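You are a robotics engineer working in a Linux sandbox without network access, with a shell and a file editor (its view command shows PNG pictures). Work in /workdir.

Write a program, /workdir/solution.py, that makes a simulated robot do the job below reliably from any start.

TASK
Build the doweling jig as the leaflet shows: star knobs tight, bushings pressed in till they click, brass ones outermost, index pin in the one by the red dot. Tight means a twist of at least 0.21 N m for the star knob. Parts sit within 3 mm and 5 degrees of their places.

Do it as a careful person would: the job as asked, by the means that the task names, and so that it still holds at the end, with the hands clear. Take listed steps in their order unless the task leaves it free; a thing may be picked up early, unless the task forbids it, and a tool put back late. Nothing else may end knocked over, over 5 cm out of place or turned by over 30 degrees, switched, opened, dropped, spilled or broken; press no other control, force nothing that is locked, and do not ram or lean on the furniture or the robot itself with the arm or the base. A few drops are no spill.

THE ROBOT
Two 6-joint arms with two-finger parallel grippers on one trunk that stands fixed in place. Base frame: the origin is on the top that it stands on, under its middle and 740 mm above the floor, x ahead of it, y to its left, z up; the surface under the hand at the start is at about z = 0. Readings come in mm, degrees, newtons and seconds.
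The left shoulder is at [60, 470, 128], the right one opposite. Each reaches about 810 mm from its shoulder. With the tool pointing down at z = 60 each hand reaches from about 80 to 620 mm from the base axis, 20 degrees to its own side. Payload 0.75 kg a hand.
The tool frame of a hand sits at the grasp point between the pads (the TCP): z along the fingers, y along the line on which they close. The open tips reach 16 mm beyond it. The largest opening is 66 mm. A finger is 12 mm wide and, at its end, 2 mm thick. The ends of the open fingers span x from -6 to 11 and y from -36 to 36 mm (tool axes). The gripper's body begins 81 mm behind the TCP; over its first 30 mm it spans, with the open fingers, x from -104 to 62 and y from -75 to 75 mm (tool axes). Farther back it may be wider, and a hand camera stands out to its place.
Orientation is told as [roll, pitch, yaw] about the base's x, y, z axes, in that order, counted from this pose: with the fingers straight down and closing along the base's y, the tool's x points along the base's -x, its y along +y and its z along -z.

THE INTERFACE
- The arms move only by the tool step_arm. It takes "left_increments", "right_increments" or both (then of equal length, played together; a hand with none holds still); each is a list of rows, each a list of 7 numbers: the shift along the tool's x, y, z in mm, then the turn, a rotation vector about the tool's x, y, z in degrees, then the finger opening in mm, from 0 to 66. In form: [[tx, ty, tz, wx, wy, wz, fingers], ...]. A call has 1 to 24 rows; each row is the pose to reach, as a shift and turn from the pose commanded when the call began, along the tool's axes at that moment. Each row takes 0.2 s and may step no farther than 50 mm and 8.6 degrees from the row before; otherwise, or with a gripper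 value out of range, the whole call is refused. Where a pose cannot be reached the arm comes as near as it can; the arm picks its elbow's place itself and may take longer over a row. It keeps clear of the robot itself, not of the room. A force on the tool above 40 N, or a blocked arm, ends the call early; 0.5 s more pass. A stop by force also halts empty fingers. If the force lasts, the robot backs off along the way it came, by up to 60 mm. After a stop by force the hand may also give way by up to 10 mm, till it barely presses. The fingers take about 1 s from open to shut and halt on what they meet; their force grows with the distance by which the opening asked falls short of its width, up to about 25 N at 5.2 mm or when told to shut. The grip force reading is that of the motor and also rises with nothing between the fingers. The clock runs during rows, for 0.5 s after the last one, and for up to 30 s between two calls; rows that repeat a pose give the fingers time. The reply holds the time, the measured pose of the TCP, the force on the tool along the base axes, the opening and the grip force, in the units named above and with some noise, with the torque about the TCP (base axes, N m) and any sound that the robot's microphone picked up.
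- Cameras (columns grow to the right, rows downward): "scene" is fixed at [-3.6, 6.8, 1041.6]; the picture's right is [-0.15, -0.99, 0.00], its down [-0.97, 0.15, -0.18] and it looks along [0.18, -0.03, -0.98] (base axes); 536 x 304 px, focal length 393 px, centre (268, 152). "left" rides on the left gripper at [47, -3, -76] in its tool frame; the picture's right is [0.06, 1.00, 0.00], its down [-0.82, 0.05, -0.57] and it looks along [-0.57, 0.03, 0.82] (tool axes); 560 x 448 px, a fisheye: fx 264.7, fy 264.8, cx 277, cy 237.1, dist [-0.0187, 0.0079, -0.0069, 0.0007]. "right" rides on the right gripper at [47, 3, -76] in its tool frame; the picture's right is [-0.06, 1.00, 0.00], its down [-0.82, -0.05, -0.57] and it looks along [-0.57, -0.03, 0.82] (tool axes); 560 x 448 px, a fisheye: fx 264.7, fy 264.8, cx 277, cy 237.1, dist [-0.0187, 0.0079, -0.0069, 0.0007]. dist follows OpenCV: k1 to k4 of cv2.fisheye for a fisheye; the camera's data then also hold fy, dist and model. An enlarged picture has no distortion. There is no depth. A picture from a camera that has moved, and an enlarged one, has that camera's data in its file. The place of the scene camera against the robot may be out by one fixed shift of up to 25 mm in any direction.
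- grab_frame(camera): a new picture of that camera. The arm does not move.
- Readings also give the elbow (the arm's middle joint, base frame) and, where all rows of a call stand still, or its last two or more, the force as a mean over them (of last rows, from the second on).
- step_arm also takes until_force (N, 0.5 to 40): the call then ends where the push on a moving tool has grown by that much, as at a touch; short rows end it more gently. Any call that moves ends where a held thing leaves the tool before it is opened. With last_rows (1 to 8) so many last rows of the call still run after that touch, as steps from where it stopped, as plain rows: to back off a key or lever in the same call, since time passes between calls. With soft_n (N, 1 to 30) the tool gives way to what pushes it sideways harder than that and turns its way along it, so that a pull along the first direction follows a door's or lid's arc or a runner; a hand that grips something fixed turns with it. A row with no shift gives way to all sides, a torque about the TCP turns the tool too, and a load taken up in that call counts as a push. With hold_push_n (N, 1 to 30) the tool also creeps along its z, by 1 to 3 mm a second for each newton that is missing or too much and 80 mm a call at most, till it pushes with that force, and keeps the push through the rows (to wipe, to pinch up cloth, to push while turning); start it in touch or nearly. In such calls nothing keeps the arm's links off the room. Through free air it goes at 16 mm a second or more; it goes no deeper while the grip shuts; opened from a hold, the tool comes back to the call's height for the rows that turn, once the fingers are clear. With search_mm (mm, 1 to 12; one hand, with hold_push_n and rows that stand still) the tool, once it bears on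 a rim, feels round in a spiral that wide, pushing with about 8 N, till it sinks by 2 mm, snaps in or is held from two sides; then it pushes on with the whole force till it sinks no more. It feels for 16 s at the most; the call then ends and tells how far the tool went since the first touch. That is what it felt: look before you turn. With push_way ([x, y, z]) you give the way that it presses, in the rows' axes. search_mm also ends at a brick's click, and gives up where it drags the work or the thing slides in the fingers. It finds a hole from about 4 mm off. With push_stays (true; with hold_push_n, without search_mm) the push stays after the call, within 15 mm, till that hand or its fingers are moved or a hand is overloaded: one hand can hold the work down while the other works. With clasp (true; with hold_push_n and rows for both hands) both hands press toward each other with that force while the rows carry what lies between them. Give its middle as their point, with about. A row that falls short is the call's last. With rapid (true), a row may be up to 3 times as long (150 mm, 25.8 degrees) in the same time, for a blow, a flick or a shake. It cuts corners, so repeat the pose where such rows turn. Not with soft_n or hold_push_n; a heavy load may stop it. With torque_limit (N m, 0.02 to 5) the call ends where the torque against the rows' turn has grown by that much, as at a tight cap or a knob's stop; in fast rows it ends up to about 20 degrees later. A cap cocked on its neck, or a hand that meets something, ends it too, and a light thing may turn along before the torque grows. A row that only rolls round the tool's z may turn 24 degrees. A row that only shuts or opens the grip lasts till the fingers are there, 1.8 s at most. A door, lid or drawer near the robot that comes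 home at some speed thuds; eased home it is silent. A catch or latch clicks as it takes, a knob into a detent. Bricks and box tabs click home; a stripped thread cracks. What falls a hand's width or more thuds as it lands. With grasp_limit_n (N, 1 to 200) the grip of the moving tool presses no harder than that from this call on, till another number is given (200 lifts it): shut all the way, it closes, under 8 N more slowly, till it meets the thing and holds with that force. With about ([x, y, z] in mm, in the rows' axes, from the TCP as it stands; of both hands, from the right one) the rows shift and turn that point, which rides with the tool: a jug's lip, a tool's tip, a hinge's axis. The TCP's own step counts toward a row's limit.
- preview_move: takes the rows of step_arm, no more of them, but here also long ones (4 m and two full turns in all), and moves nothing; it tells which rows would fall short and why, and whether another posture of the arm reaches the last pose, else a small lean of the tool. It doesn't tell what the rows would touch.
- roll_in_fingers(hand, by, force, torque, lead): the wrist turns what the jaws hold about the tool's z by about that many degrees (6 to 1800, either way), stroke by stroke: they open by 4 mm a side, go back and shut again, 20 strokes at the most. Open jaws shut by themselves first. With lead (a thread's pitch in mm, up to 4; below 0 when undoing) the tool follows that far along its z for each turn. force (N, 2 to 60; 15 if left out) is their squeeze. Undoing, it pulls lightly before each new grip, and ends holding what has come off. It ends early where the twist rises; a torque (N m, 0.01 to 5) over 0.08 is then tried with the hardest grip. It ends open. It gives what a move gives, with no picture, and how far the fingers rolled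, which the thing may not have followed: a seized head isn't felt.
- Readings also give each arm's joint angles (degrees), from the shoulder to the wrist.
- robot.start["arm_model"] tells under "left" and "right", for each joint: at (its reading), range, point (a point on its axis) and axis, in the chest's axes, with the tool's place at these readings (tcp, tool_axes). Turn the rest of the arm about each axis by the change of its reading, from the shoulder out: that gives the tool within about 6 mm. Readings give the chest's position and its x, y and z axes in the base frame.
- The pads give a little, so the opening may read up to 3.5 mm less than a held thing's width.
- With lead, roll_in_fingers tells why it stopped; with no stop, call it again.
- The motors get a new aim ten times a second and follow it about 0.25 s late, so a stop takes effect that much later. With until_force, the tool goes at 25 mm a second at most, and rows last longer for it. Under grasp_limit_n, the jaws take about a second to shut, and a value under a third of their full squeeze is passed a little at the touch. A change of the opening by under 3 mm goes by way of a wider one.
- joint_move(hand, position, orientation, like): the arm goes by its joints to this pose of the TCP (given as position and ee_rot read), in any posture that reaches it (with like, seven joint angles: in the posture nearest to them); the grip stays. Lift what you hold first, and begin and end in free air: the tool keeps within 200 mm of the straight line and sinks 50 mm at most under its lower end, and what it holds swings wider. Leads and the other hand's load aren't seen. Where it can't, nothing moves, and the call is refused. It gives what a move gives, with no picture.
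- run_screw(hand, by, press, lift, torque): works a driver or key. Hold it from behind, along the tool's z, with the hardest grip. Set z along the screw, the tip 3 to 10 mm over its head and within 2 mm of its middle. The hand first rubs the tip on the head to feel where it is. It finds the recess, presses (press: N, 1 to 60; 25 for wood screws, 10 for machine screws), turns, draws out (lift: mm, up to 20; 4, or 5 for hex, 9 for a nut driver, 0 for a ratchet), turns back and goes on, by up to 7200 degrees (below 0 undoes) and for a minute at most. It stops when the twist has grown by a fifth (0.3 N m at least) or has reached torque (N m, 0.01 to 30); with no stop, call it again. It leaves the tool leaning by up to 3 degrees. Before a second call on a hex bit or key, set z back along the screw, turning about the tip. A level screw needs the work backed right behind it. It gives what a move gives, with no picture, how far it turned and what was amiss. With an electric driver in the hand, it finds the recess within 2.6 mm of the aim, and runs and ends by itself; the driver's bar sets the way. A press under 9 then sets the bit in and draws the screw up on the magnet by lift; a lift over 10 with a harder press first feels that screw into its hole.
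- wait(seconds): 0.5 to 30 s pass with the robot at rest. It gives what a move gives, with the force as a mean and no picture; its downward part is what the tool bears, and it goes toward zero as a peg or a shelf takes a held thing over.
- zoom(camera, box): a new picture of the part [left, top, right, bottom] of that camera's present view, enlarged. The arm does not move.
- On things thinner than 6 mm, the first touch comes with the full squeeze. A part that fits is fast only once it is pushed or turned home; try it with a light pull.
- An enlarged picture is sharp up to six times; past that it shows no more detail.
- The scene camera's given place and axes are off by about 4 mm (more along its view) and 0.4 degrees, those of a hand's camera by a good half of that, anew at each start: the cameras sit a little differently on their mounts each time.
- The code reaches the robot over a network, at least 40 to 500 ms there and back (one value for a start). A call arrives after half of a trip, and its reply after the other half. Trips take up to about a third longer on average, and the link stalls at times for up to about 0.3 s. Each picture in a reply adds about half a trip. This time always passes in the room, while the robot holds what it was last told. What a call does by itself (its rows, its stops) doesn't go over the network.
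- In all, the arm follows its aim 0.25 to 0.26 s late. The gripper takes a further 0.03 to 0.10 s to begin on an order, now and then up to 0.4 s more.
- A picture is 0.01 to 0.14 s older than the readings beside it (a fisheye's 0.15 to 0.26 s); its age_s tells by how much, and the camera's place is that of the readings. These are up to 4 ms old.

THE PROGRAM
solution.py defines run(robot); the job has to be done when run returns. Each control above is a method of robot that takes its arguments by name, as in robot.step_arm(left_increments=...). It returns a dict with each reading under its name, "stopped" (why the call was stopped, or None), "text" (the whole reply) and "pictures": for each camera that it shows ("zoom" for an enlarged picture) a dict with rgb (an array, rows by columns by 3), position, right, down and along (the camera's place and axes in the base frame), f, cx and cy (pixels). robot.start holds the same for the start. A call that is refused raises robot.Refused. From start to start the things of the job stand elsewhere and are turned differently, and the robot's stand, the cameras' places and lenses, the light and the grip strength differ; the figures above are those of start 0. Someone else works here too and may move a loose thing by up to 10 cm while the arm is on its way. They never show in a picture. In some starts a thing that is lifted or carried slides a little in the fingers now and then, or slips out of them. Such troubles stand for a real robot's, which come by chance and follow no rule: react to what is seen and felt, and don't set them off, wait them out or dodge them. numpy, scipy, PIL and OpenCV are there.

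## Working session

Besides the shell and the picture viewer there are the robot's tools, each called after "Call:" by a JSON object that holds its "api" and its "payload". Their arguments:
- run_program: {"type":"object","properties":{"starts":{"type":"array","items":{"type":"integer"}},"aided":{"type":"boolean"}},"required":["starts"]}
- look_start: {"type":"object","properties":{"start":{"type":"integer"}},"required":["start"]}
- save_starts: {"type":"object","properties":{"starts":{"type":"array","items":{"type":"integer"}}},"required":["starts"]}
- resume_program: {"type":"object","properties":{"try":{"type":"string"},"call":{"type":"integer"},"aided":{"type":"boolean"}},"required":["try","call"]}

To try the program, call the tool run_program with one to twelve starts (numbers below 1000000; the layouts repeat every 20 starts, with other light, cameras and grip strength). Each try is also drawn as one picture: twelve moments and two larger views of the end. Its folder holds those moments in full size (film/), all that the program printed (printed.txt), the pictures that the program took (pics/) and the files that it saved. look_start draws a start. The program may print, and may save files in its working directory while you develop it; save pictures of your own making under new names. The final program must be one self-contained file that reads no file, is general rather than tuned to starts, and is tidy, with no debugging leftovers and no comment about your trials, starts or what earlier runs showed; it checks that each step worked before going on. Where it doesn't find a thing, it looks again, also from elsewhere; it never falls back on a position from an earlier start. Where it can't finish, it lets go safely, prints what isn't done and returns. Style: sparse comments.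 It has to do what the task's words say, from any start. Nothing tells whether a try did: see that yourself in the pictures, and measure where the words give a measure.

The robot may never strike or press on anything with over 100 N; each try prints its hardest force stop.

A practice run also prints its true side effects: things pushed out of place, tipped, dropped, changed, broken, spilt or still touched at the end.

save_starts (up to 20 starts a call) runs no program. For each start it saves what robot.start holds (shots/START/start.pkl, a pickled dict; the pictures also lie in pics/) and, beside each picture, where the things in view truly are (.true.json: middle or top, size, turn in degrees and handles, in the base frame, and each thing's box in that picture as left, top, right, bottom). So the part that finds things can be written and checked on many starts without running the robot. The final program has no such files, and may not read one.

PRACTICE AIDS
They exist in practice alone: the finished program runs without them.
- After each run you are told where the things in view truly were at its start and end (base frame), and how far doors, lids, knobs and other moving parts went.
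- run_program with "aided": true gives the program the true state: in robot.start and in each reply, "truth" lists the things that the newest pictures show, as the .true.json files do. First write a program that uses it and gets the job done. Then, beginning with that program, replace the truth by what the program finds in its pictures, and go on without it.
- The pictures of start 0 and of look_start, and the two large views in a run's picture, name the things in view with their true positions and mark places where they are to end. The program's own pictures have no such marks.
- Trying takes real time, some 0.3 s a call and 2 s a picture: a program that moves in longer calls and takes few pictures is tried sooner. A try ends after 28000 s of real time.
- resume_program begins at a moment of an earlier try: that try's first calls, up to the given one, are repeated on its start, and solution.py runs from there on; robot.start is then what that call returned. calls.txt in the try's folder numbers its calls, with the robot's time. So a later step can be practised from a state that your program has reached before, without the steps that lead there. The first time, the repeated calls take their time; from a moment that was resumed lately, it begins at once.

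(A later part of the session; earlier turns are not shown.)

Call:
{"api": "resume_program", "payload": {"try": "034_start202", "call": 107, "aided": true}}

```text
start 202: the program ran to its end; ended at 379 s after 80 calls; force stops 0; side effects: none; picture: runs/037_start202/film.png
truly, at the start (base frame, mm): beech jig fence middle [272.0, 52.0, 26.0], turned -90.0 degrees; drilled jig plate middle [365.0, 222.0, 14.0], turned -100.0 degrees; index pin middle [434.0, -247.0, 24.0], turned 72.0 degrees; thick washer middle [240.0, 305.0, 24.0], turned -90.0 degrees; thick washer middle [240.0, 255.0, 24.0], turned -90.0 degrees; brass drill bushing middle [302.0, -167.0, 35.0], turned -88.0 degrees; steel drill bushing middle [250.0, -169.0, 35.0], turned -88.0 degrees; steel drill bushing middle [256.0, -319.0, 35.0], turned -88.0 degrees; steel drill bushing middle [304.0, -217.0, 35.0], turned -88.0 degrees; steel drill bushing middle [254.0, -269.0, 35.0], turned -88.0 degrees; brass drill bushing middle [252.0, -219.0, 35.0], turned -88.0 degrees; star knob middle [190.0, -95.0, 12.0], turned -148.0 degrees; star knob middle [50.0, -180.0, 12.0], turned -82.0 degrees; bushing block middle [279.0, -243.0, 18.0], turned -88.0 degrees; leaflet middle [560.0, 102.0, 133.0], turned -88.0 degrees
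truly, at the end (base frame, mm): beech jig fence middle [245.0, 30.0, 26.0], turned -20.0 degrees; drilled jig plate middle [241.0, 19.0, 36.0], turned -20.0 degrees; index pin middle [434.0, -247.0, 24.0], turned 72.0 degrees; thick washer middle [240.0, 305.0, 24.0], turned -90.0 degrees; thick washer middle [240.0, 255.0, 24.0], turned -90.0 degrees; brass drill bushing middle [302.0, -167.0, 35.0], turned -88.0 degrees; steel drill bushing middle [250.0, -169.0, 35.0], turned -88.0 degrees; steel drill bushing middle [256.0, -319.0, 35.0], turned -88.0 degrees; steel drill bushing middle [304.0, -217.0, 35.0], turned -88.0 degrees; steel drill bushing middle [254.0, -269.0, 35.0], turned -88.0 degrees; brass drill bushing middle [252.0, -219.0, 35.0], turned -88.0 degrees; star knob middle [190.0, -95.0, 12.0], turned -148.0 degrees; star knob middle [50.0, -180.0, 12.0], turned -82.0 degrees; bushing block middle [279.0, -243.0, 18.0], turned -88.0 degrees; leaflet middle [563.0, 102.0, 133.0], turned -88.0 degrees
#148 Trying again: the plate lay upside down.
#182 Stopped: dev stop. Not done: washer, washer, star knob, star knob, steel bushing, steel bushing, steel bushing, steel bushing, brass bushing, brass bushing, index pin.
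#184 sim 379 s real 233 s cpu 11 s
```

```bash
cd /workdir && cut -c1-200 runs/037_start202/detail.txt | grep -v trial; ls runs/037_start202/film | head -20
```

```text
 == step 2 fit_plate call 107 t 211
  #115 match plate ok  q0.92 n220 s4 b64 [0.8 0.9 0.7]
   dot 0.12 0.11
  #117 match plate ok  q0.94 n205 s1 b67 [-0.1  0.1  0.2]
   dot 0.12 0.11
  #119 match plate ok  q0.93 n228 s0 b66 [ 0.1 -0.1 -0. ]
   dot 0.12 0.11
   turn at left [160. 200.  12.] 150.0
  #122 match plate ok  q0.92 n262 s3 b71 [-0.3 -0.7  0.8]
  #128 match plate ok  q0.93 n277 s4 b78 [ 0.6 -0.9  1.3] grip [5.5 0.1 6.2] tilt 10.0
  #130 match plate ok  q0.93 n277 s0 b76 [ 0. -0. -0.] grip [5.5 0.1 6.2] tilt 10.0
  #135 match plate ok  q0.93 n253 s10 b70 [ 0.1 -0.1  1.7]
  #138 match plate ok  q0.89 n249 s14 b93 [ 1.  -0.5  1.7]
Trying again: the plate lay upside down.
  #156 match plate ok  q0.98 n158 s2 b49 [0.5 0.3 0.3]
   dot 0.45 0.10
  #158 match plate ok  q0.99 n248 s4 b78 [-0.3 -0.2  0.8]
  #164 match plate ok  q1.00 n273 s0 b90 [-0.  -0.1  0.1] grip [4.3 0.1 5.9] tilt 0.3
   stud view [  90. -110.  -40.] shown 1.00 cost 44
  #167 match fence ok  q0.86 n156 s9 b38 / q0.89 n156 s2 b41 [1.  1.3 0.3]
   stud view [ 60. -80.   0.] shown 0.83 cost 55
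  #169 match fence ok  q0.85 n110 s2 b40 / q0.84 n110 s2 b40 [ 0.  -0.   0.2]
  #171 match plate ok  q0.98 n273 s0 b89 [-0.  0. -0.] grip [4.2 0.1 6. ] tilt 0.3
  #173 match plate ok  q0.99 n273 s0 b89 [-0.  0.  0.] grip [4.2 0.1 5.9] tilt 0.3
  #177 aimed [ 0.1 -0.6  5.5] [-0.5  0.7  0.1] F [ 1.1 -3.  -2.6] w 57.7
  #178 dipped [-0.4  0.6 -5.4] [ 0.3 -0.   0.1] F [-2.7  6.1 -1.9] w 57.7
  #179 down [-0.2 -0.1  0.4] [0.1 0.1 0.3] F [ 1.6 -3.1  8. ] w 57.7
  #182 match plate ok  q0.97 n238 s1 b69 [-0.2  0.   0.5]
   height 0.1
Stopped: dev stop. Not done: washer, washer, star knob, star knob, steel bushing, steel bushing, steel bushing, steel bushing, brass bushing, brass bushing, index pin.
sim 379 s real 233 s cpu 11 s
00_200s.png
01_211s.png
02_225s.png
03_237s.png
04_249s.png
05_263s.png
06_295s.png
07_311s.png
08_328s.png
09_347s.png
10_367s.png
11_379s.png
```

View /workdir/runs/037_start202/film.png

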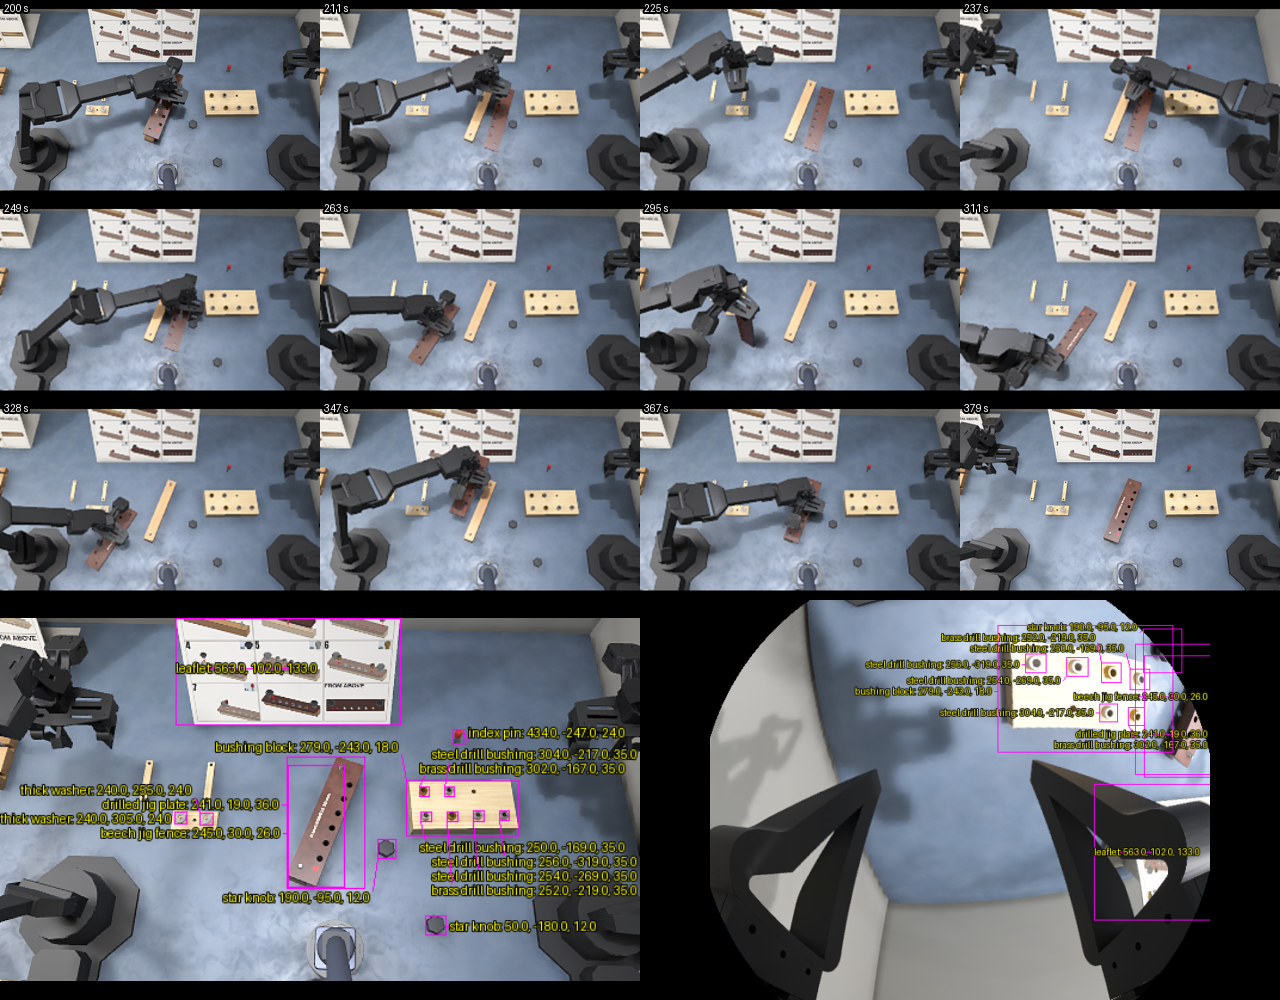

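```bash
cd /workdir; ls; wc -l src/*.py; cat build.py
```

```text
an_aim.py
batch.py
build.py
calib1.py
cq.py
cqr.py
data.py
det1.py
det2.py
det3.py
dev.py
devtail.py
dims.py
dot1.py
e1.py
e10.py
e11.py
e12.py
e13.py
e14.py
e15.py
e2.py
e3.py
e4.py
e5.py
e6.py
e7.py
e8.py
e9.py
ed.py
ev.py
exp1.py
exp2.py
exp3.py
exp4.py
exp5.py
exp6.py
exp7.py
exphelp.py
fing.py
fitdev.py
geo.py
jl.py
kin.py
lag.py
lag2.py
lag3.py
lag4.py
lags.pkl
lint.py
mosaic.py
off.py
pics
pnp.pkl
pnp_all.py
replay.py
runs
shots
slides.py
solution.py
sp.pkl
sp1.py
sp2.py
src
src_018
src_021
src_024
src_029
src_030
src_033
src_v1
st.py
start0
stops.py
t1.py
t2.py
t3.py
tile.py
tq.py
tq2.py
view
wide.pkl
wide.py
x_aim.py
x_drop.py
x_miss.py
x_reach.py
x_slip.py
x_yaw.py
   105 src/a_geom.py
   287 src/b_shapes.py
   184 src/c_view.py
   139 src/d_belief.py
   279 src/e_arm.py
   105 src/f_cell.py
   101 src/g_search.py
   114 src/h_move.py
   277 src/i_find.py
   590 src/j_job.py
  2181 total
import glob,sys,re
parts=[open(f).read() for f in sorted(glob.glob('/workdir/src/[a-z]_*.py'))]
if sys.argv[1:]:
    parts.append('\n\n'+open('/workdir/devtail.py').read())
    for a in sys.argv[2:]: parts.append('\n'+(open(a).read() if a.endswith('.py') else a)+'\n')
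else:
    parts=[re.sub(r'(?m)^ +(print\("   |report\().*\n','',p) for p in parts]
open('/workdir/solution.py','w').write(''.join(parts))
compile(''.join(parts),'solution.py','exec')
```

```bash
cd /workdir; cat src/j_job.py
```

```text
# ---------------------------------------------------------------- the job

TRIES = 8
TIGHT, WIDE, STROKE = 0.35, 54.0, 299.0
FULL_TURN = 360 * (KNOB.entry - 0.5) / PITCH
FINGERTIP = np.array([0, 0, TIP_Z])
PLAY = {PLATE: doubt([0.3, 0.3, 0.2], [0.2, 0.1, 0.15]), WASHER: doubt(0.3, 0.5), KNOB: doubt([0.3, 0.3, 1], [0.5, 0.5, 15]),
        BUSHING: doubt([0.15, 0.15, 0.5], 0.5), PIN: doubt([0.2, 0.2, 1.5], 0.7)}


class Job(Finder):
    """The steps of the leaflet."""

    def __init__(self, robot):
        super().__init__(robot)
        self.dot_up = False
        self.plate.seat = pose([0, -STUD_Y, PLATE_H])
        for washer, knob, x in zip(self.washers, self.knobs, (STUD_X, -STUD_X)):
            washer.seat = pose([x, 0, PLATE_H + WASHER.height])
            knob.seat = raised(washer.seat, KNOB.height)
        for bushing, x in zip(self.steel + self.brass, STEEL_X + BRASS_X):
            bushing.seat = self.plate.seat @ pose([x, SEAT_Y, HEAD_H])
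        self.pin.seat = raised(min(self.brass, key=lambda bushing: abs(bushing.seat[0, 3] - DOT_X)).seat, PIN_STANDS)

    def margin(self, part, X):
        """How far each row of points keeps from the other things on the bench."""
        taken = self.clutter | np.any([self.room(grid(BENCH_X, BENCH_Y, z), [part]) < 2 for z in (6, 18, 35)], 0)
        cells = [(X[..., 0] - BENCH_X[0]) / 4, (X[..., 1] - BENCH_Y[0]) / 4]
        return 4 * ndimage.map_coordinates(ndimage.distance_transform_edt(~taken), cells, order=1).min(1)

    def choose_site(self):
        """A pose for the fence where both hands reach the studs and the knobs can be turned."""
        sites = [flat(x, y, FENCE_H, deg) for x, y, deg in product(range(170, 340, 8), range(-104, 105, 8), range(0, 360, 10))]
        sites = np.array([self.fence.T, self.fence.T @ flat(0, 0, 0, 180)] + sites)
        outline = [(x, y, 0) for x in np.linspace(-130, 130, 14) for y in (-40, -11, 18)]
        X = np.array([apply(site, [(STUD_X, 0, 0), (-STUD_X, 0, 0), *outline]) for site in sites])
        low, high = self.margin(self.fence, X), self.room(X[:, :2] + [0, 0, 135]).min(1)
        left, right = (np.linalg.norm((X - arm.shoulder)[..., :2], axis=2) for arm in self.arms)
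        costs = (2 * lack(low, 28) + 40 * lack(low, 10) + 0.7 * lack(high, 140) + 10 * lack(high, 105)
                 + lack(540, right[:, :2].max(1)) + 10 * lack(564, right[:, :2].max(1)) + 0.1 * right[:, 2:].mean(1)
                 + 0.5 * lack(555, left[:, :2].max(1)) + 10 * lack(600, left[:, :2].max(1)))
        costs[:2] -= 15
        k = costs.argmin()
        print("   site", k, sites[k][:2, 3], round(yaw_of(sites[k])), "cost %.0f low %.0f high %.0f left %.0f right %.0f" % (costs[k], low[k], high[k], left[k, :2].max(), right[k, :2].max()))
        return sites[k]

    def free_spots(self, part, arms):
        """Poses on the bench, best first, where these arms can put the part down and take it up again at ease."""
        turns, step = (range(0, 360, 15), 20) if part.kind.big else ([yaw_of(part.T)], 10)
        places = product(range(0, 520, step), range(-440, 441, step), turns)
        spots = np.array([flat(x, y, part.kind.height, deg) for x, y, deg in places])
        p, outline = spots[:, :3, 3], part.shape.cloud()
        reach = np.array([np.linalg.norm((p - arm.shoulder)[:, :2], axis=1) for arm in arms])
        costs = (5 * lack(self.margin(part, np.array([apply(spot, outline) for spot in spots])), 35)
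                 + lack(self.room(p + 100 * UP, [part]), 140) + 0.05 * np.linalg.norm(p - part.T[:3, 3], axis=1)
                 + (lack(reach, 290) + lack(480, reach) + 5 * lack(560, reach)).sum(0))
        return spots[np.argsort(costs)[:400]]

    def stopover(self, arm, part, target):
        """Where an arm should put a part for it to be taken on to the target, if need be by the other arm."""
        alone = self.best_turn(arm, part, part.kind.grip(0), target)[0] < UNFIT
        spots = self.free_spots(part, [arm] if alone else self.arms)
        return next((spot for spot in spots if not part.held or self.best_turn(arm, part, part.local, spot)[0] < UNFIT), spots[0])

    # ---- taking up and putting down

    def fetch(self, part, target):
        """The arm that holds the part in a way that serves for the target. That may take a stop on the bench."""
        if part.held:
            arm = part.parent
            if part.kind.suits(part.local) and self.best_turn(arm, part, part.local, target)[0] < UNFIT:
                return arm
            self.put_down(arm, self.stopover(arm, part, target))
        self.locate(part)
        if self.best_grasp(part, target, part.kind.lean) is None:
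            spot = self.stopover(self.nearest_arm(part.T[:3, 3]), part, target)
            self.put_down(self.take(part, spot, max(LEANS)), spot)
        arm = self.take(part, target, part.kind.lean)
        if not part.kind.suits(part.local):
            raise Trouble(f"the {part.name} sits badly in the fingers")
        return arm

    def seize(self, part, target, lean):
        grasp = self.best_grasp(part, target, lean)
        if grasp is None:
            part.lose()
            raise Trouble(f"no hand can take the {part.name} to its place")
        return self.close_on(part, *grasp)

    def close_on(self, part, arm, grip):
        kind = part.kind
        if not kind.big:
            deg = np.arctan2(-grip[1, 0], grip[1, 1]) / DEG
            deg -= wrap(deg, kind.period) if kind.period else 0
            part.turn(deg)
            grip = grip @ flat(0, 0, 0, deg)

        def goal(mm=0.0):
            return raised(part.T @ inv(grip), mm)
        planned = goal()
        self.travel(arm, goal(kind.depth + 20), kind.opening)
        if part.parent in (self.block, self.fence):
            self.sight(arm, self.jig if part.parent is self.fence else self.block)
        view = self.sight(arm, part)
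        if part is self.plate:
            self.face_plate(view)
        if differ(planned, goal(), 15, 15):
            raise Trouble(f"the {part.name} lies otherwise than it seemed")
        over = arm.eased(goal(kind.depth + 6))
        arm.follow(arm.line(arm.T, over) + arm.line(over, arm.short_of(goal(), 5))[1:], 12)
        arm.aim(goal(), FINGERTIP, 0.6)
        for _ in range(2):
            if arm.T[2, 3] > goal(1)[2, 3]:
                arm.dip(goal(), FINGERTIP, touching=True)
        miss = gap(goal(), arm.T)
        if np.linalg.norm(miss[:2]) > 4 or miss[2] < -4:
            raise Trouble(f"the fingers did not get round the {part.name}")
        arm.fingers(0)
        if not arm.grips(kind):
            arm.fingers(kind.opening)
            part.lose()
            raise Trouble(f"the fingers missed the {part.name}")
        part.hand_to(arm, doubt([0.7, 0.7 + abs(miss[1]), 0.7], [1, 2, 2]))
        arm.held = part
        return arm

    def take(self, part, target, lean):
        arm, part.fast = self.seize(part, target, lean), False
        arm.rise(part.kind.draw + 6, 8, rest=2)
        self.check_grip(arm)
        return arm

    def check_grip(self, arm, around=()):
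        """Measures how the held part lies between the fingers."""
        part = arm.held
        part.loosen([0.15, 0.1, 0.15], [0.2, 0.5, 0.2])
        view = self.picture(arm, None if part.kind.big else np.vstack([*(ball(p, 5) for p in part.cloud()), *around]))
        if not arm.grips(part.kind) or not (self.match(view, part, SLID, 0.7) or self.match(view, part, 6 * SLID)):
            self.shed(arm)
            raise Trouble(f"the {part.name} has slipped in the fingers")
        return view

    def shed(self, arm):
        """Frees the hand of its part, however that lies between the fingers."""
        part = arm.held
        if arm.grips(part.kind):
            spot = self.free_spots(part, [arm])[0]
            ways = [arm.eased(spot @ flat(0, 0, 0, deg) @ inv(part.kind.grip(0))) for deg in (0, 180)]
            low = ways[self.costs(arm, ways, OPEN, [part]).argmin()]
            self.travel(arm, raised(low, 45))
            arm.go(low, 5, touching=True)
        self.let_go(arm)
        part.lose()

    def let_go(self, arm):
        part = arm.held
        part.hand_to(None, doubt([1, 1, 2], 1))
        arm.held = None
        arm.fingers(part.kind.opening)

    def put_down(self, arm, target):
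        part = arm.held
        deg = self.best_turn(arm, part, part.local, target)[1]

        def goal(mm):
            return raised(target @ flat(0, 0, 0, deg) @ inv(part.local), mm)
        self.travel(arm, goal(45))
        grip = part.local
        self.check_grip(arm)
        if differ(grip, part.local, 8, 5):
            raise Trouble(f"the {part.name} has slid in the fingers")
        low = part.kind.clearance(part.local)
        for mm, pace in ((low + 6, 8), (low - 2, 3)):
            arm.go(goal(mm), pace, touching=True)
            if arm.T[2, 3] > goal(mm + 6)[2, 3]:
                self.clutter |= self.footprint(part.kind, target)
                raise Trouble(f"something lies under the {part.name}")
        self.let_go(arm)
        part.rests()
        arm.rise(part.kind.depth + 25, rest=2)
        self.sight(arm, part)

    # ---- fitting

    def sight_studs(self, arm, over):
        """The held plate would hide the fence from above, so the studs are looked at from two places beside it."""
        shifts = product(range(-120, 121, 30), (-110, -80, 80, 110), (0, -40, -80))
        poses = [arm.eased(over @ pose(shift)) for shift in shifts]
        X = np.vstack([hand_cloud(OPEN), apply(arm.held.local, PLATE.shape.cloud())])
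        ends = apply(self.fence.T, np.vstack([ball([x, 0, 0], 22) for x in (STUD_X, -STUD_X)]))
        costs = 8 * lack(self.room(np.array([apply(T, X) for T in poses]), [arm.held]).min(1), 12)
        costs += [150 * (1 - arm.shown(T, ends)) + 0.3 * np.linalg.norm((T - over)[:3, 3]) + 3 * tilt_of(inv(over) @ T)
                  + 5 * lack(arm.slack(T), 0) for T in poses]
        for _ in range(2):
            best = poses[costs.argmin()]
            print("   stud view", (inv(over) @ best)[:3, 3], "shown %.2f cost %.0f" % (arm.shown(best, ends), costs.min()))
            self.travel(arm, best)
            self.sight(arm, self.fence)
            costs += [lack(apart(T, best), 40) for T in poses]

    def place(self, part):
        self.locate(self.jig)
        return self.fence.T @ part.seat

    def home(self, arm, mm=0.0):
        """The tool's pose that holds its part so high above the seat."""
        return raised(self.fence.T @ arm.held.seat @ inv(arm.held.local), mm)

    def height(self, arm):
        foot = apply(arm.held.local, [0, 0, -arm.held.kind.height])
        return (apply(arm.T, foot) - apply(self.home(arm), foot))[2]

    def seated(self, part, aside, above):
        """Whether a part that no hand holds sticks in its seat, give or take so many millimetres."""
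        self.locate(part)
        off = inv(self.place(part)) @ part.T
        if part.held or np.linalg.norm(off[:2, 3]) > aside or off[2, 3] > above or tilt_of(off) > 2 * aside:
            return False
        part.hand_to(self.fence, EXACT)
        return True

    def turn_seat(self, part):
        if not part.kind.big:
            part.seat = flat(*part.seat[:3, 3], yaw_of(inv(self.fence.T) @ part.T))

    def take_seated(self, part):
        """Takes hold of a part that must not be pulled, as it could lift the jig."""
        arm, part.fast = self.seize(part, self.place(part), part.kind.lean), True
        self.turn_seat(part)
        return arm

    def enter(self, arm, deg=None):
        """Lines the held part up with its seat, turned by `deg`, and starts it in."""
        part, kind = arm.held, arm.held.kind
        if deg is None:
            deg = self.best_turn(arm, part, part.local, self.place(part))[1]
        part.seat = part.seat @ flat(0, 0, 0, deg)

        def goal(mm=0.0):
            return self.home(arm, kind.entry + mm)

        def check(around=()):
            grip, view = part.local, self.check_grip(arm, around)
            if differ(grip, part.local, 8, 5) or not kind.suits(part.local):
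                raise Trouble(f"the {part.name} has slid in the fingers")
            return view
        if kind.big:
            self.sight_studs(arm, goal(24))
            self.travel(arm, arm.eased(goal(40)))
            check()
        else:
            self.travel(arm, arm.eased(goal(24)))
            self.sight(arm, self.jig)
        arm.go(arm.short_of(goal(), 7), 12, rest=2)
        self.match(check([ball(apply(self.place(part), [0, 0, -kind.height / 2]), 24)]), self.jig)
        foot = apply(part.local, [0, 0, -kind.height])
        if differ(arm.T, arm.short_of(goal(), 7), 4, 1.5 if kind.big else 3.5) or self.height(arm) < kind.entry + 2:
            arm.go(arm.short_of(goal(), 7), 6)
        arm.aim(goal(), foot, 0.45 if kind.big else 0.35, 0.2 if kind.big else 3)
        report(arm, goal(), foot, "aimed")
        arm.dip(goal(-3.5), foot, touching=True)
        report(arm, goal(), foot, "dipped")
        if kind is KNOB:
            check()
            if np.linalg.norm((apply(arm.T, foot) - apply(goal(), foot))[:2]) > 1.5:
                raise Trouble("the star knob missed its stud")
            return
        for mm in (1.0, 1.9):
            if self.height(arm) > kind.entry - 2.2:
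                arm.wiggle(goal(), foot, mm, 6 if kind.big else 3)
                report(arm, goal(), foot, "wiggled")
        if self.height(arm) > kind.entry - 2:
            self.fence.loosen([1, 1, 0], [0, 0, 0.5])
            raise Trouble(f"the {part.name} did not go in")

    def lower(self, arm):
        """Lowers a part that has started in, with a wiggle where it sticks. A small one slides the last bit by itself."""
        part, kind = arm.held, arm.held.kind
        foot, low = apply(part.local, [0, 0, -kind.height]), kind.clearance(part.local)
        low = low if kind.big else max(low + 0.5, kind.entry - 8)
        for mm in (0, 1.2, 2.2):
            if mm:
                self.check_grip(arm)
                if tilt_of(inv(self.place(part)) @ part.T) > 8:
                    break
                arm.wiggle(self.home(arm, low), foot, mm, 3)
            if kind.big:
                arm.go(self.home(arm, low - 1.2), 3.5, touching=True)
            else:
                arm.dip(self.home(arm, low), foot, touching=True)
            report(arm, self.home(arm, low), foot, "down")
            if self.height(arm) < low + (2.5 if kind.big else 3.5):
                return
        self.fence.loosen([2, 2, 0], [0, 0, 1])
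        raise Trouble(f"the {part.name} sticks")

    def leave(self, arm, mm=0.0):
        """Lets a part go in its seat, which it may still be `mm` short of."""
        part = arm.held
        self.turn_seat(part)
        self.let_go(arm)
        part.put(self.fence, raised(part.seat, mm / 2), PLAY[part.kind] + doubt([0, 0, mm / 2], 0))
        self.fence.loosen([1, 1, 0], [0, 0, 0.5])
        arm.rise(part.kind.depth + 18, 8, rest=2)

    def inspect(self, part):
        """Looks, if need be from a second place, whether a part that was let go sits in its seat."""
        arm = min(self.arms, key=lambda arm: np.linalg.norm((arm.T - part.T)[:3, 3]))
        for again in (np.linalg.norm((arm.T - part.T)[:3, 3]) > 60, True):
            if again:
                arm = self.nearest_arm(part.T[:3, 3])
                self.overlook(arm, part.cloud(), part.T[2, 3] + 75)
            if not part.kind.big:
                self.sight(arm, self.jig)
            if self.match(self.close_up(arm, part), part, NUDGED if part.kind.big else None, 0.75 if part.kind.big else 0.6):
                print("   height %.1f" % (part.local[2, 3] - part.seat[2, 3]))
                if self.seated(part, 4, 2.5):
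                    return
        part.lose()
        raise Trouble(f"the {part.name} does not sit in its place")

    def lay_fence(self):
        for part in (self.fence, self.pin, *self.knobs):
            self.locate(part)
        site = self.choose_site()
        if self.fence.parent or apart(site, self.fence.T) > 1 or abs(wrap(yaw_of(inv(site) @ self.fence.T), 180)) > 1:
            self.put_down(self.fetch(self.fence, site), site)
        if abs(yaw_of(inv(site) @ self.fence.T)) > 90:
            self.fence.turn(180)

    def fit_loose(self, part):
        """Fits a part that only has to be lowered into place."""
        if not self.seated(part, 4, 2.5):
            arm = self.fetch(part, self.place(part))
            self.enter(arm)
            self.lower(arm)
            self.leave(arm)
        self.inspect(part)

    def shows_dot(self, plate):
        """Whether the plate lies with its red dot up. Glare may hide that from one place."""
        dot = pose([DOT_X, SEAT_Y, 0])
        for mm in (100, 160, 70):
            p = (plate.T @ dot)[:3, 3]
            arm = self.nearest_arm(p)
            self.overlook(arm, np.vstack([ball(p, 20), apply(plate.T, ball([DOT_X / 3, 0, 0], 30))]), p[2] + mm)
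            view = self.sight(arm, plate)
            self.face_plate(view)
            inner, outer = (np.median(self.tint(view, plate.T @ dot, [r])[1]) for r in (2.5, 8))
            print("   dot %.2f %.2f" % (inner, outer))
            if inner > outer + 0.1:
                return True
        return False

    def turn_over(self, plate):
        """Stands the plate on end, letting it swivel between the fingers, and lays it down the other way."""
        arc = [(np.sin(deg * DEG), np.cos(deg * DEG)) for deg in range(0, 91, 10)]
        shifts = ([(245 * (1 - c), 0, 245 * s) for s, c in arc] + [(x, 0, 248) for x in (160, 80, 0)]
                  + [(245 * s, 0, 238 * c) for s, c in arc])
        way = [facing(np.add(shift, [-118, 0, TIP_Z + 1.3 - PLATE_H]), 0) for shift in shifts]
        for arm, spot in ((arm, spot) for arm in self.arms for spot in self.free_spots(plate, [arm])):
            if self.costs(arm, spot @ way, OPEN, [plate]).max() < 25:
                break
        else:
            raise Trouble("there is no room to turn the plate over")
        print("   turn at", arm.side, spot[:3, 3], yaw_of(spot))
        self.put_down(self.fetch(plate, spot), spot)
        self.close_on(plate, arm, inv(way[0]))
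        arm.squeeze = LIGHT
        with suppress(Trouble):
            arm.follow(plate.T @ way, 14, touching=True)
        arm.squeeze = FIRM
        self.let_go(arm)
        plate.put(None, spot, EXACT)
        plate.lose()
        arm.rise(60)

    def fit_plate(self, plate):
        """A plate that has fallen against the fence can be gripped only once the fence is out of the way."""
        self.locate(plate)
        if plate.parent is None and not self.seated(plate, 4, 2.5) and not self.best_grasp(plate, self.place(plate), PLATE.lean):
            self.lay_fence()
        if not plate.held:
            self.dot_up = self.shows_dot(plate)
        if not self.dot_up:
            self.turn_over(plate)
            raise Trouble("the plate lay upside down")
        self.fit_loose(plate)
        plate.company.append(self.fence)

    def fit_washer(self, washer):
        self.fit_loose(washer)
        self.plate.company.append(washer)

    def sweep(self, arm):
        """The widest range of the wrist's roll in which the hand turns its knob freely."""
        p, rolls = self.place(arm.held)[:3, 3], np.arange(-160, 161, 10)
        X = np.array([apply(facing(p, arm.bearing(p) + roll), hand_cloud(WIDE)) for roll in rolls])
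        runs, count = ndimage.label(self.room(X, [arm.held, *self.washers]).min(1) > 4)
        free = max((rolls[runs == k] for k in range(1, count + 1)), key=len, default=[0])
        if np.ptp(free) < 70:
            raise Trouble("there is no room to turn the knob")
        return free[0], free[-1]

    def unsettle(self, knob):
        """Allows for the jig having swung about a knob's stud."""
        stud = adjoint(knob.seat)
        self.belief.loosen(self.fence, stud @ doubt([1.5, 1.5, 0], [0, 0, 2]) @ stud.T)

    def lifts_jig(self, arm):
        """A light pull. This end of the jig rises with a knob that has taken the thread."""
        knob, low, x = arm.held, arm.T, arm.held.seat[0, 3]
        for mm in (8, 11, 14):
            if arm.T[2, 3] < low[2, 3] + 6:
                arm.dip(raised(low, mm), FINGERTIP, touching=True)
        hinge, stud = self.fence.T @ pose([-1.2 * x, 0, -FENCE_H]), adjoint(inv(self.plate.local) @ pose(knob.seat[:3, 3]))
        lift = hinge @ pose(R=turn([0, (1 + low[2, 3] - arm.T[2, 3]) / (2.2 * x), 0])) @ inv(hinge)
        sway, lead = stud @ doubt([1, 1, 1.2], [2, 0.4, 1]) @ stud.T, 0
        for view in (self.picture(arm), self.picture(arm, ball(knob.T[:3, 3], 55))):
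            rose, stayed = self.fit_whole(view, self.plate, sway, lift), self.fit_whole(view, self.plate, EXACT)
            lead += rose.merit - stayed.merit if rose and stayed else 0
            print("   pull %.1f rose %.2f stayed %.2f" % (arm.T[2, 3] - low[2, 3], rose.merit, stayed.merit))
        return lead > -0.04

    def screw(self, arm, deg, rate=22, **options):
        """Turns the held knob along its thread and tells what stopped it, if anything."""
        roll = arm.roll(arm.T)
        stopped = arm.spin(deg, rate, lead=deg / 360 * PITCH, **options)["stopped"]
        arm.held.turned += roll - arm.roll(arm.T)
        return stopped or ""

    def start_knob(self, arm, low, high):
        """Sets the held knob on its stud and gives it a first turn. Let go before it is fast, it would topple."""
        knob, p = arm.held, self.place(arm.held)[:3, 3]
        self.enter(arm, yaw_of(inv(self.place(knob)) @ facing(p, arm.bearing(p) + high - 4) @ knob.local))
        knob.turned, arm.squeeze = 0.0, LIGHT
        self.screw(arm, min(arm.roll(arm.T) - low, STROKE))
        self.unsettle(knob)
        down = raised(arm.T, -0.5)
        if not self.lifts_jig(arm):
            arm.spin(-knob.turned - 4, 22)
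            raise Trouble("the star knob did not take the thread")
        arm.dip(down, FINGERTIP, touching=True)

    def fit_knob(self, knob):
        started = self.seated(knob, 12, KNOB.entry + 7)
        arm = self.take_seated(knob) if started else self.fetch(knob, self.place(knob))
        low, high = self.sweep(arm)
        if not started:
            self.start_knob(arm, low, high)
        knob.fast = True
        self.unsettle(knob)
        tight = self.tighten(arm, low, high)
        if not 0.8 <= knob.turned / FULL_TURN <= 1.6:
            self.unscrew(arm, low, high)
            raise Trouble("the star knob did not take the thread")
        self.leave(arm)
        if not tight:
            raise Trouble("the star knob is not yet tight")
        with suppress(Trouble):
            self.sight(arm, self.jig)

    def regrip(self, arm, deg):
        """Takes the knob anew, whole lobes farther round and at the height that its thread has led it to."""
        top = raised(self.fence.T @ arm.held.seat, lack(arm.held.turned / 360 * PITCH, KNOB.entry - 1))
        rise = (top @ inv(KNOB.grip(0)) - arm.T)[2, 3]
        arm.anchor = arm.anchor + arm.to_go(raised(arm.T, 0.6 * rise), FINGERTIP) * SHOULDER
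        arm.hover(then=WIDE, rest=2)
        arm.spin(np.fix(deg / 60) * 60, then=0)
        print("   regrip", arm.T[:3, 3], "rise %.1f" % rise, arm.opening, "idle", round(arm.twist, 2), arm.force)
        if not arm.grips(KNOB):
            raise Trouble("the fingers have lost the star knob")

    def tighten(self, arm, low, high):
        """Turns the held knob down in strokes. Lest the jig rock or turn along, the grip is light at first,
        and near the end the hand slows and bears down."""
        knob, steps, bearing, arm.anchor = arm.held, 0, 0, arm.q
        while not (steps > 1 and arm.twist > TIGHT):
            roll, free = arm.roll(arm.T), FULL_TURN - 90 - knob.turned
            if knob.turned > 1.6 * FULL_TURN or steps > 16:
                return False
            push = 14 + steps // 4 * 3 if steps or free < 12 else 0
            arm.squeeze = FIRM if push else LIGHT
            if roll - low < 12:
                self.regrip(arm, roll - high - 5)
                bearing, steps = 0, min(steps, 1)
                continue
            if push != bearing:
                arm.hover(push=push)
                bearing = push
            if steps:
                stopped = self.screw(arm, 3, 1.5)
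                steps = steps + 1 if steps < 4 or arm.twist > 0.12 else 0
                print("   step %.2f" % arm.twist, arm.force, arm.T[:3, 3])
            else:
                most, rate, limit = (110, 5, 0.07) if push else (min(free, STROKE), 22, 0.1)
                stopped = self.screw(arm, min(roll - low, most), rate, torque_limit=limit)
                print("   stroke", round(knob.turned), arm.T[:3, 3], "twist %.2f" % arm.twist, arm.force)
            if "torque" in stopped:
                steps, bearing = 1, 0
            elif stopped:
                raise Trouble("the fingers have slipped on the star knob")
        print("   tight after", round(knob.turned))
        return True

    def unscrew(self, arm, low, high):
        knob = arm.held
        knob.turned = min(knob.turned, FULL_TURN + 90)
        while knob.turned > -200:
            if high - arm.roll(arm.T) < 12:
                self.regrip(arm, arm.roll(arm.T) - low + 5)
            if self.screw(arm, -min(high - arm.roll(arm.T), STROKE), 15):
                raise Trouble("the star knob does not come off")
        knob.turned, knob.fast = 0.0, False

    def fit_bushing(self, bushing):
        pressed, clicks = bushing.fast, self.clicks
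        if self.seated(bushing, 8, 7):
            arm = self.take_seated(bushing)
        else:
            arm, pressed = self.fetch(bushing, self.place(bushing)), False
            self.enter(arm)
        bushing.fast = True
        for push in (0, 6, 12, 20):
            if self.clicks > clicks or not arm.grips(BUSHING):
                break
            with suppress(Trouble):
                arm.go(self.home(arm, 0 if push else 3), 2 if push else 3, push=push, touching=True)
            report(arm, self.home(arm), FINGERTIP, "push %d" % push)
        print("   click", self.clicks - clicks)
        if self.clicks == clicks and not (pressed and self.height(arm) < 1):
            raise Trouble(f"the {bushing.name} did not click")
        with suppress(Trouble):
            self.leave(arm)

    # ---- the whole

    def recover(self):
        """Notes what has left the fingers and takes the hands up."""
        self.call("wait", seconds=0.5)
        for arm in self.arms:
            arm.squeeze = FIRM
            if arm.held and arm.held.fast:
                self.leave(arm, 6)
            if arm.held and not arm.grips(arm.held.kind):
                self.shed(arm)
            if arm.T[2, 3] < 130:
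                arm.rise(30, 8)

    def persist(self, step, *arguments):
        for attempt in range(TRIES):
            try:
                if attempt:
                    self.recover()
                return step(*arguments)
            except Trouble as trouble:
                if attempt == TRIES - 1:
                    raise
                print(f"Trying again: {trouble}.")

    def withdraw(self):
        for arm in sorted(self.arms, key=lambda arm: arm.parked):
            for _ in range(3):
                with suppress(Trouble):
                    if arm.held:
                        self.recover()
                    if arm.held:
                        self.shed(arm)
                    self.park(arm)

    def steps(self):
        fitting = [(self.fit_plate, [self.plate]), (self.fit_washer, self.washers), (self.fit_knob, self.knobs),
                   (self.fit_bushing, self.steel + self.brass), (self.fit_loose, [self.pin])]
        return ([("looking round", self.survey), ("fence", self.lay_fence)]
                + [(part.name, fit, part) for fit, parts in fitting for part in parts])


def run(robot):
    job = Job(robot)
    steps = job.steps()
    try:
        while steps:
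            job.persist(*steps[0][1:])
            steps.pop(0)
        print("The jig is built.")
    except Trouble as trouble:
        print(f"Stopped: {trouble}. Not done: {', '.join(step[0] for step in steps)}.")
    job.withdraw()
```

```bash
cd /workdir; cp -r src src_037; python build.py dev; tail -5 solution.py
```

```text
    except Exception:
        print(traceback.format_exc()[-900:])
    finally:
        pickle.dump(LOG, open('log.pkl', 'wb'))
        print('sim %.0f s' % TAP.last.get('t', 0), 'real %.0f s' % (time.time() - t0), 'cpu %.0f s' % time.process_time())
```

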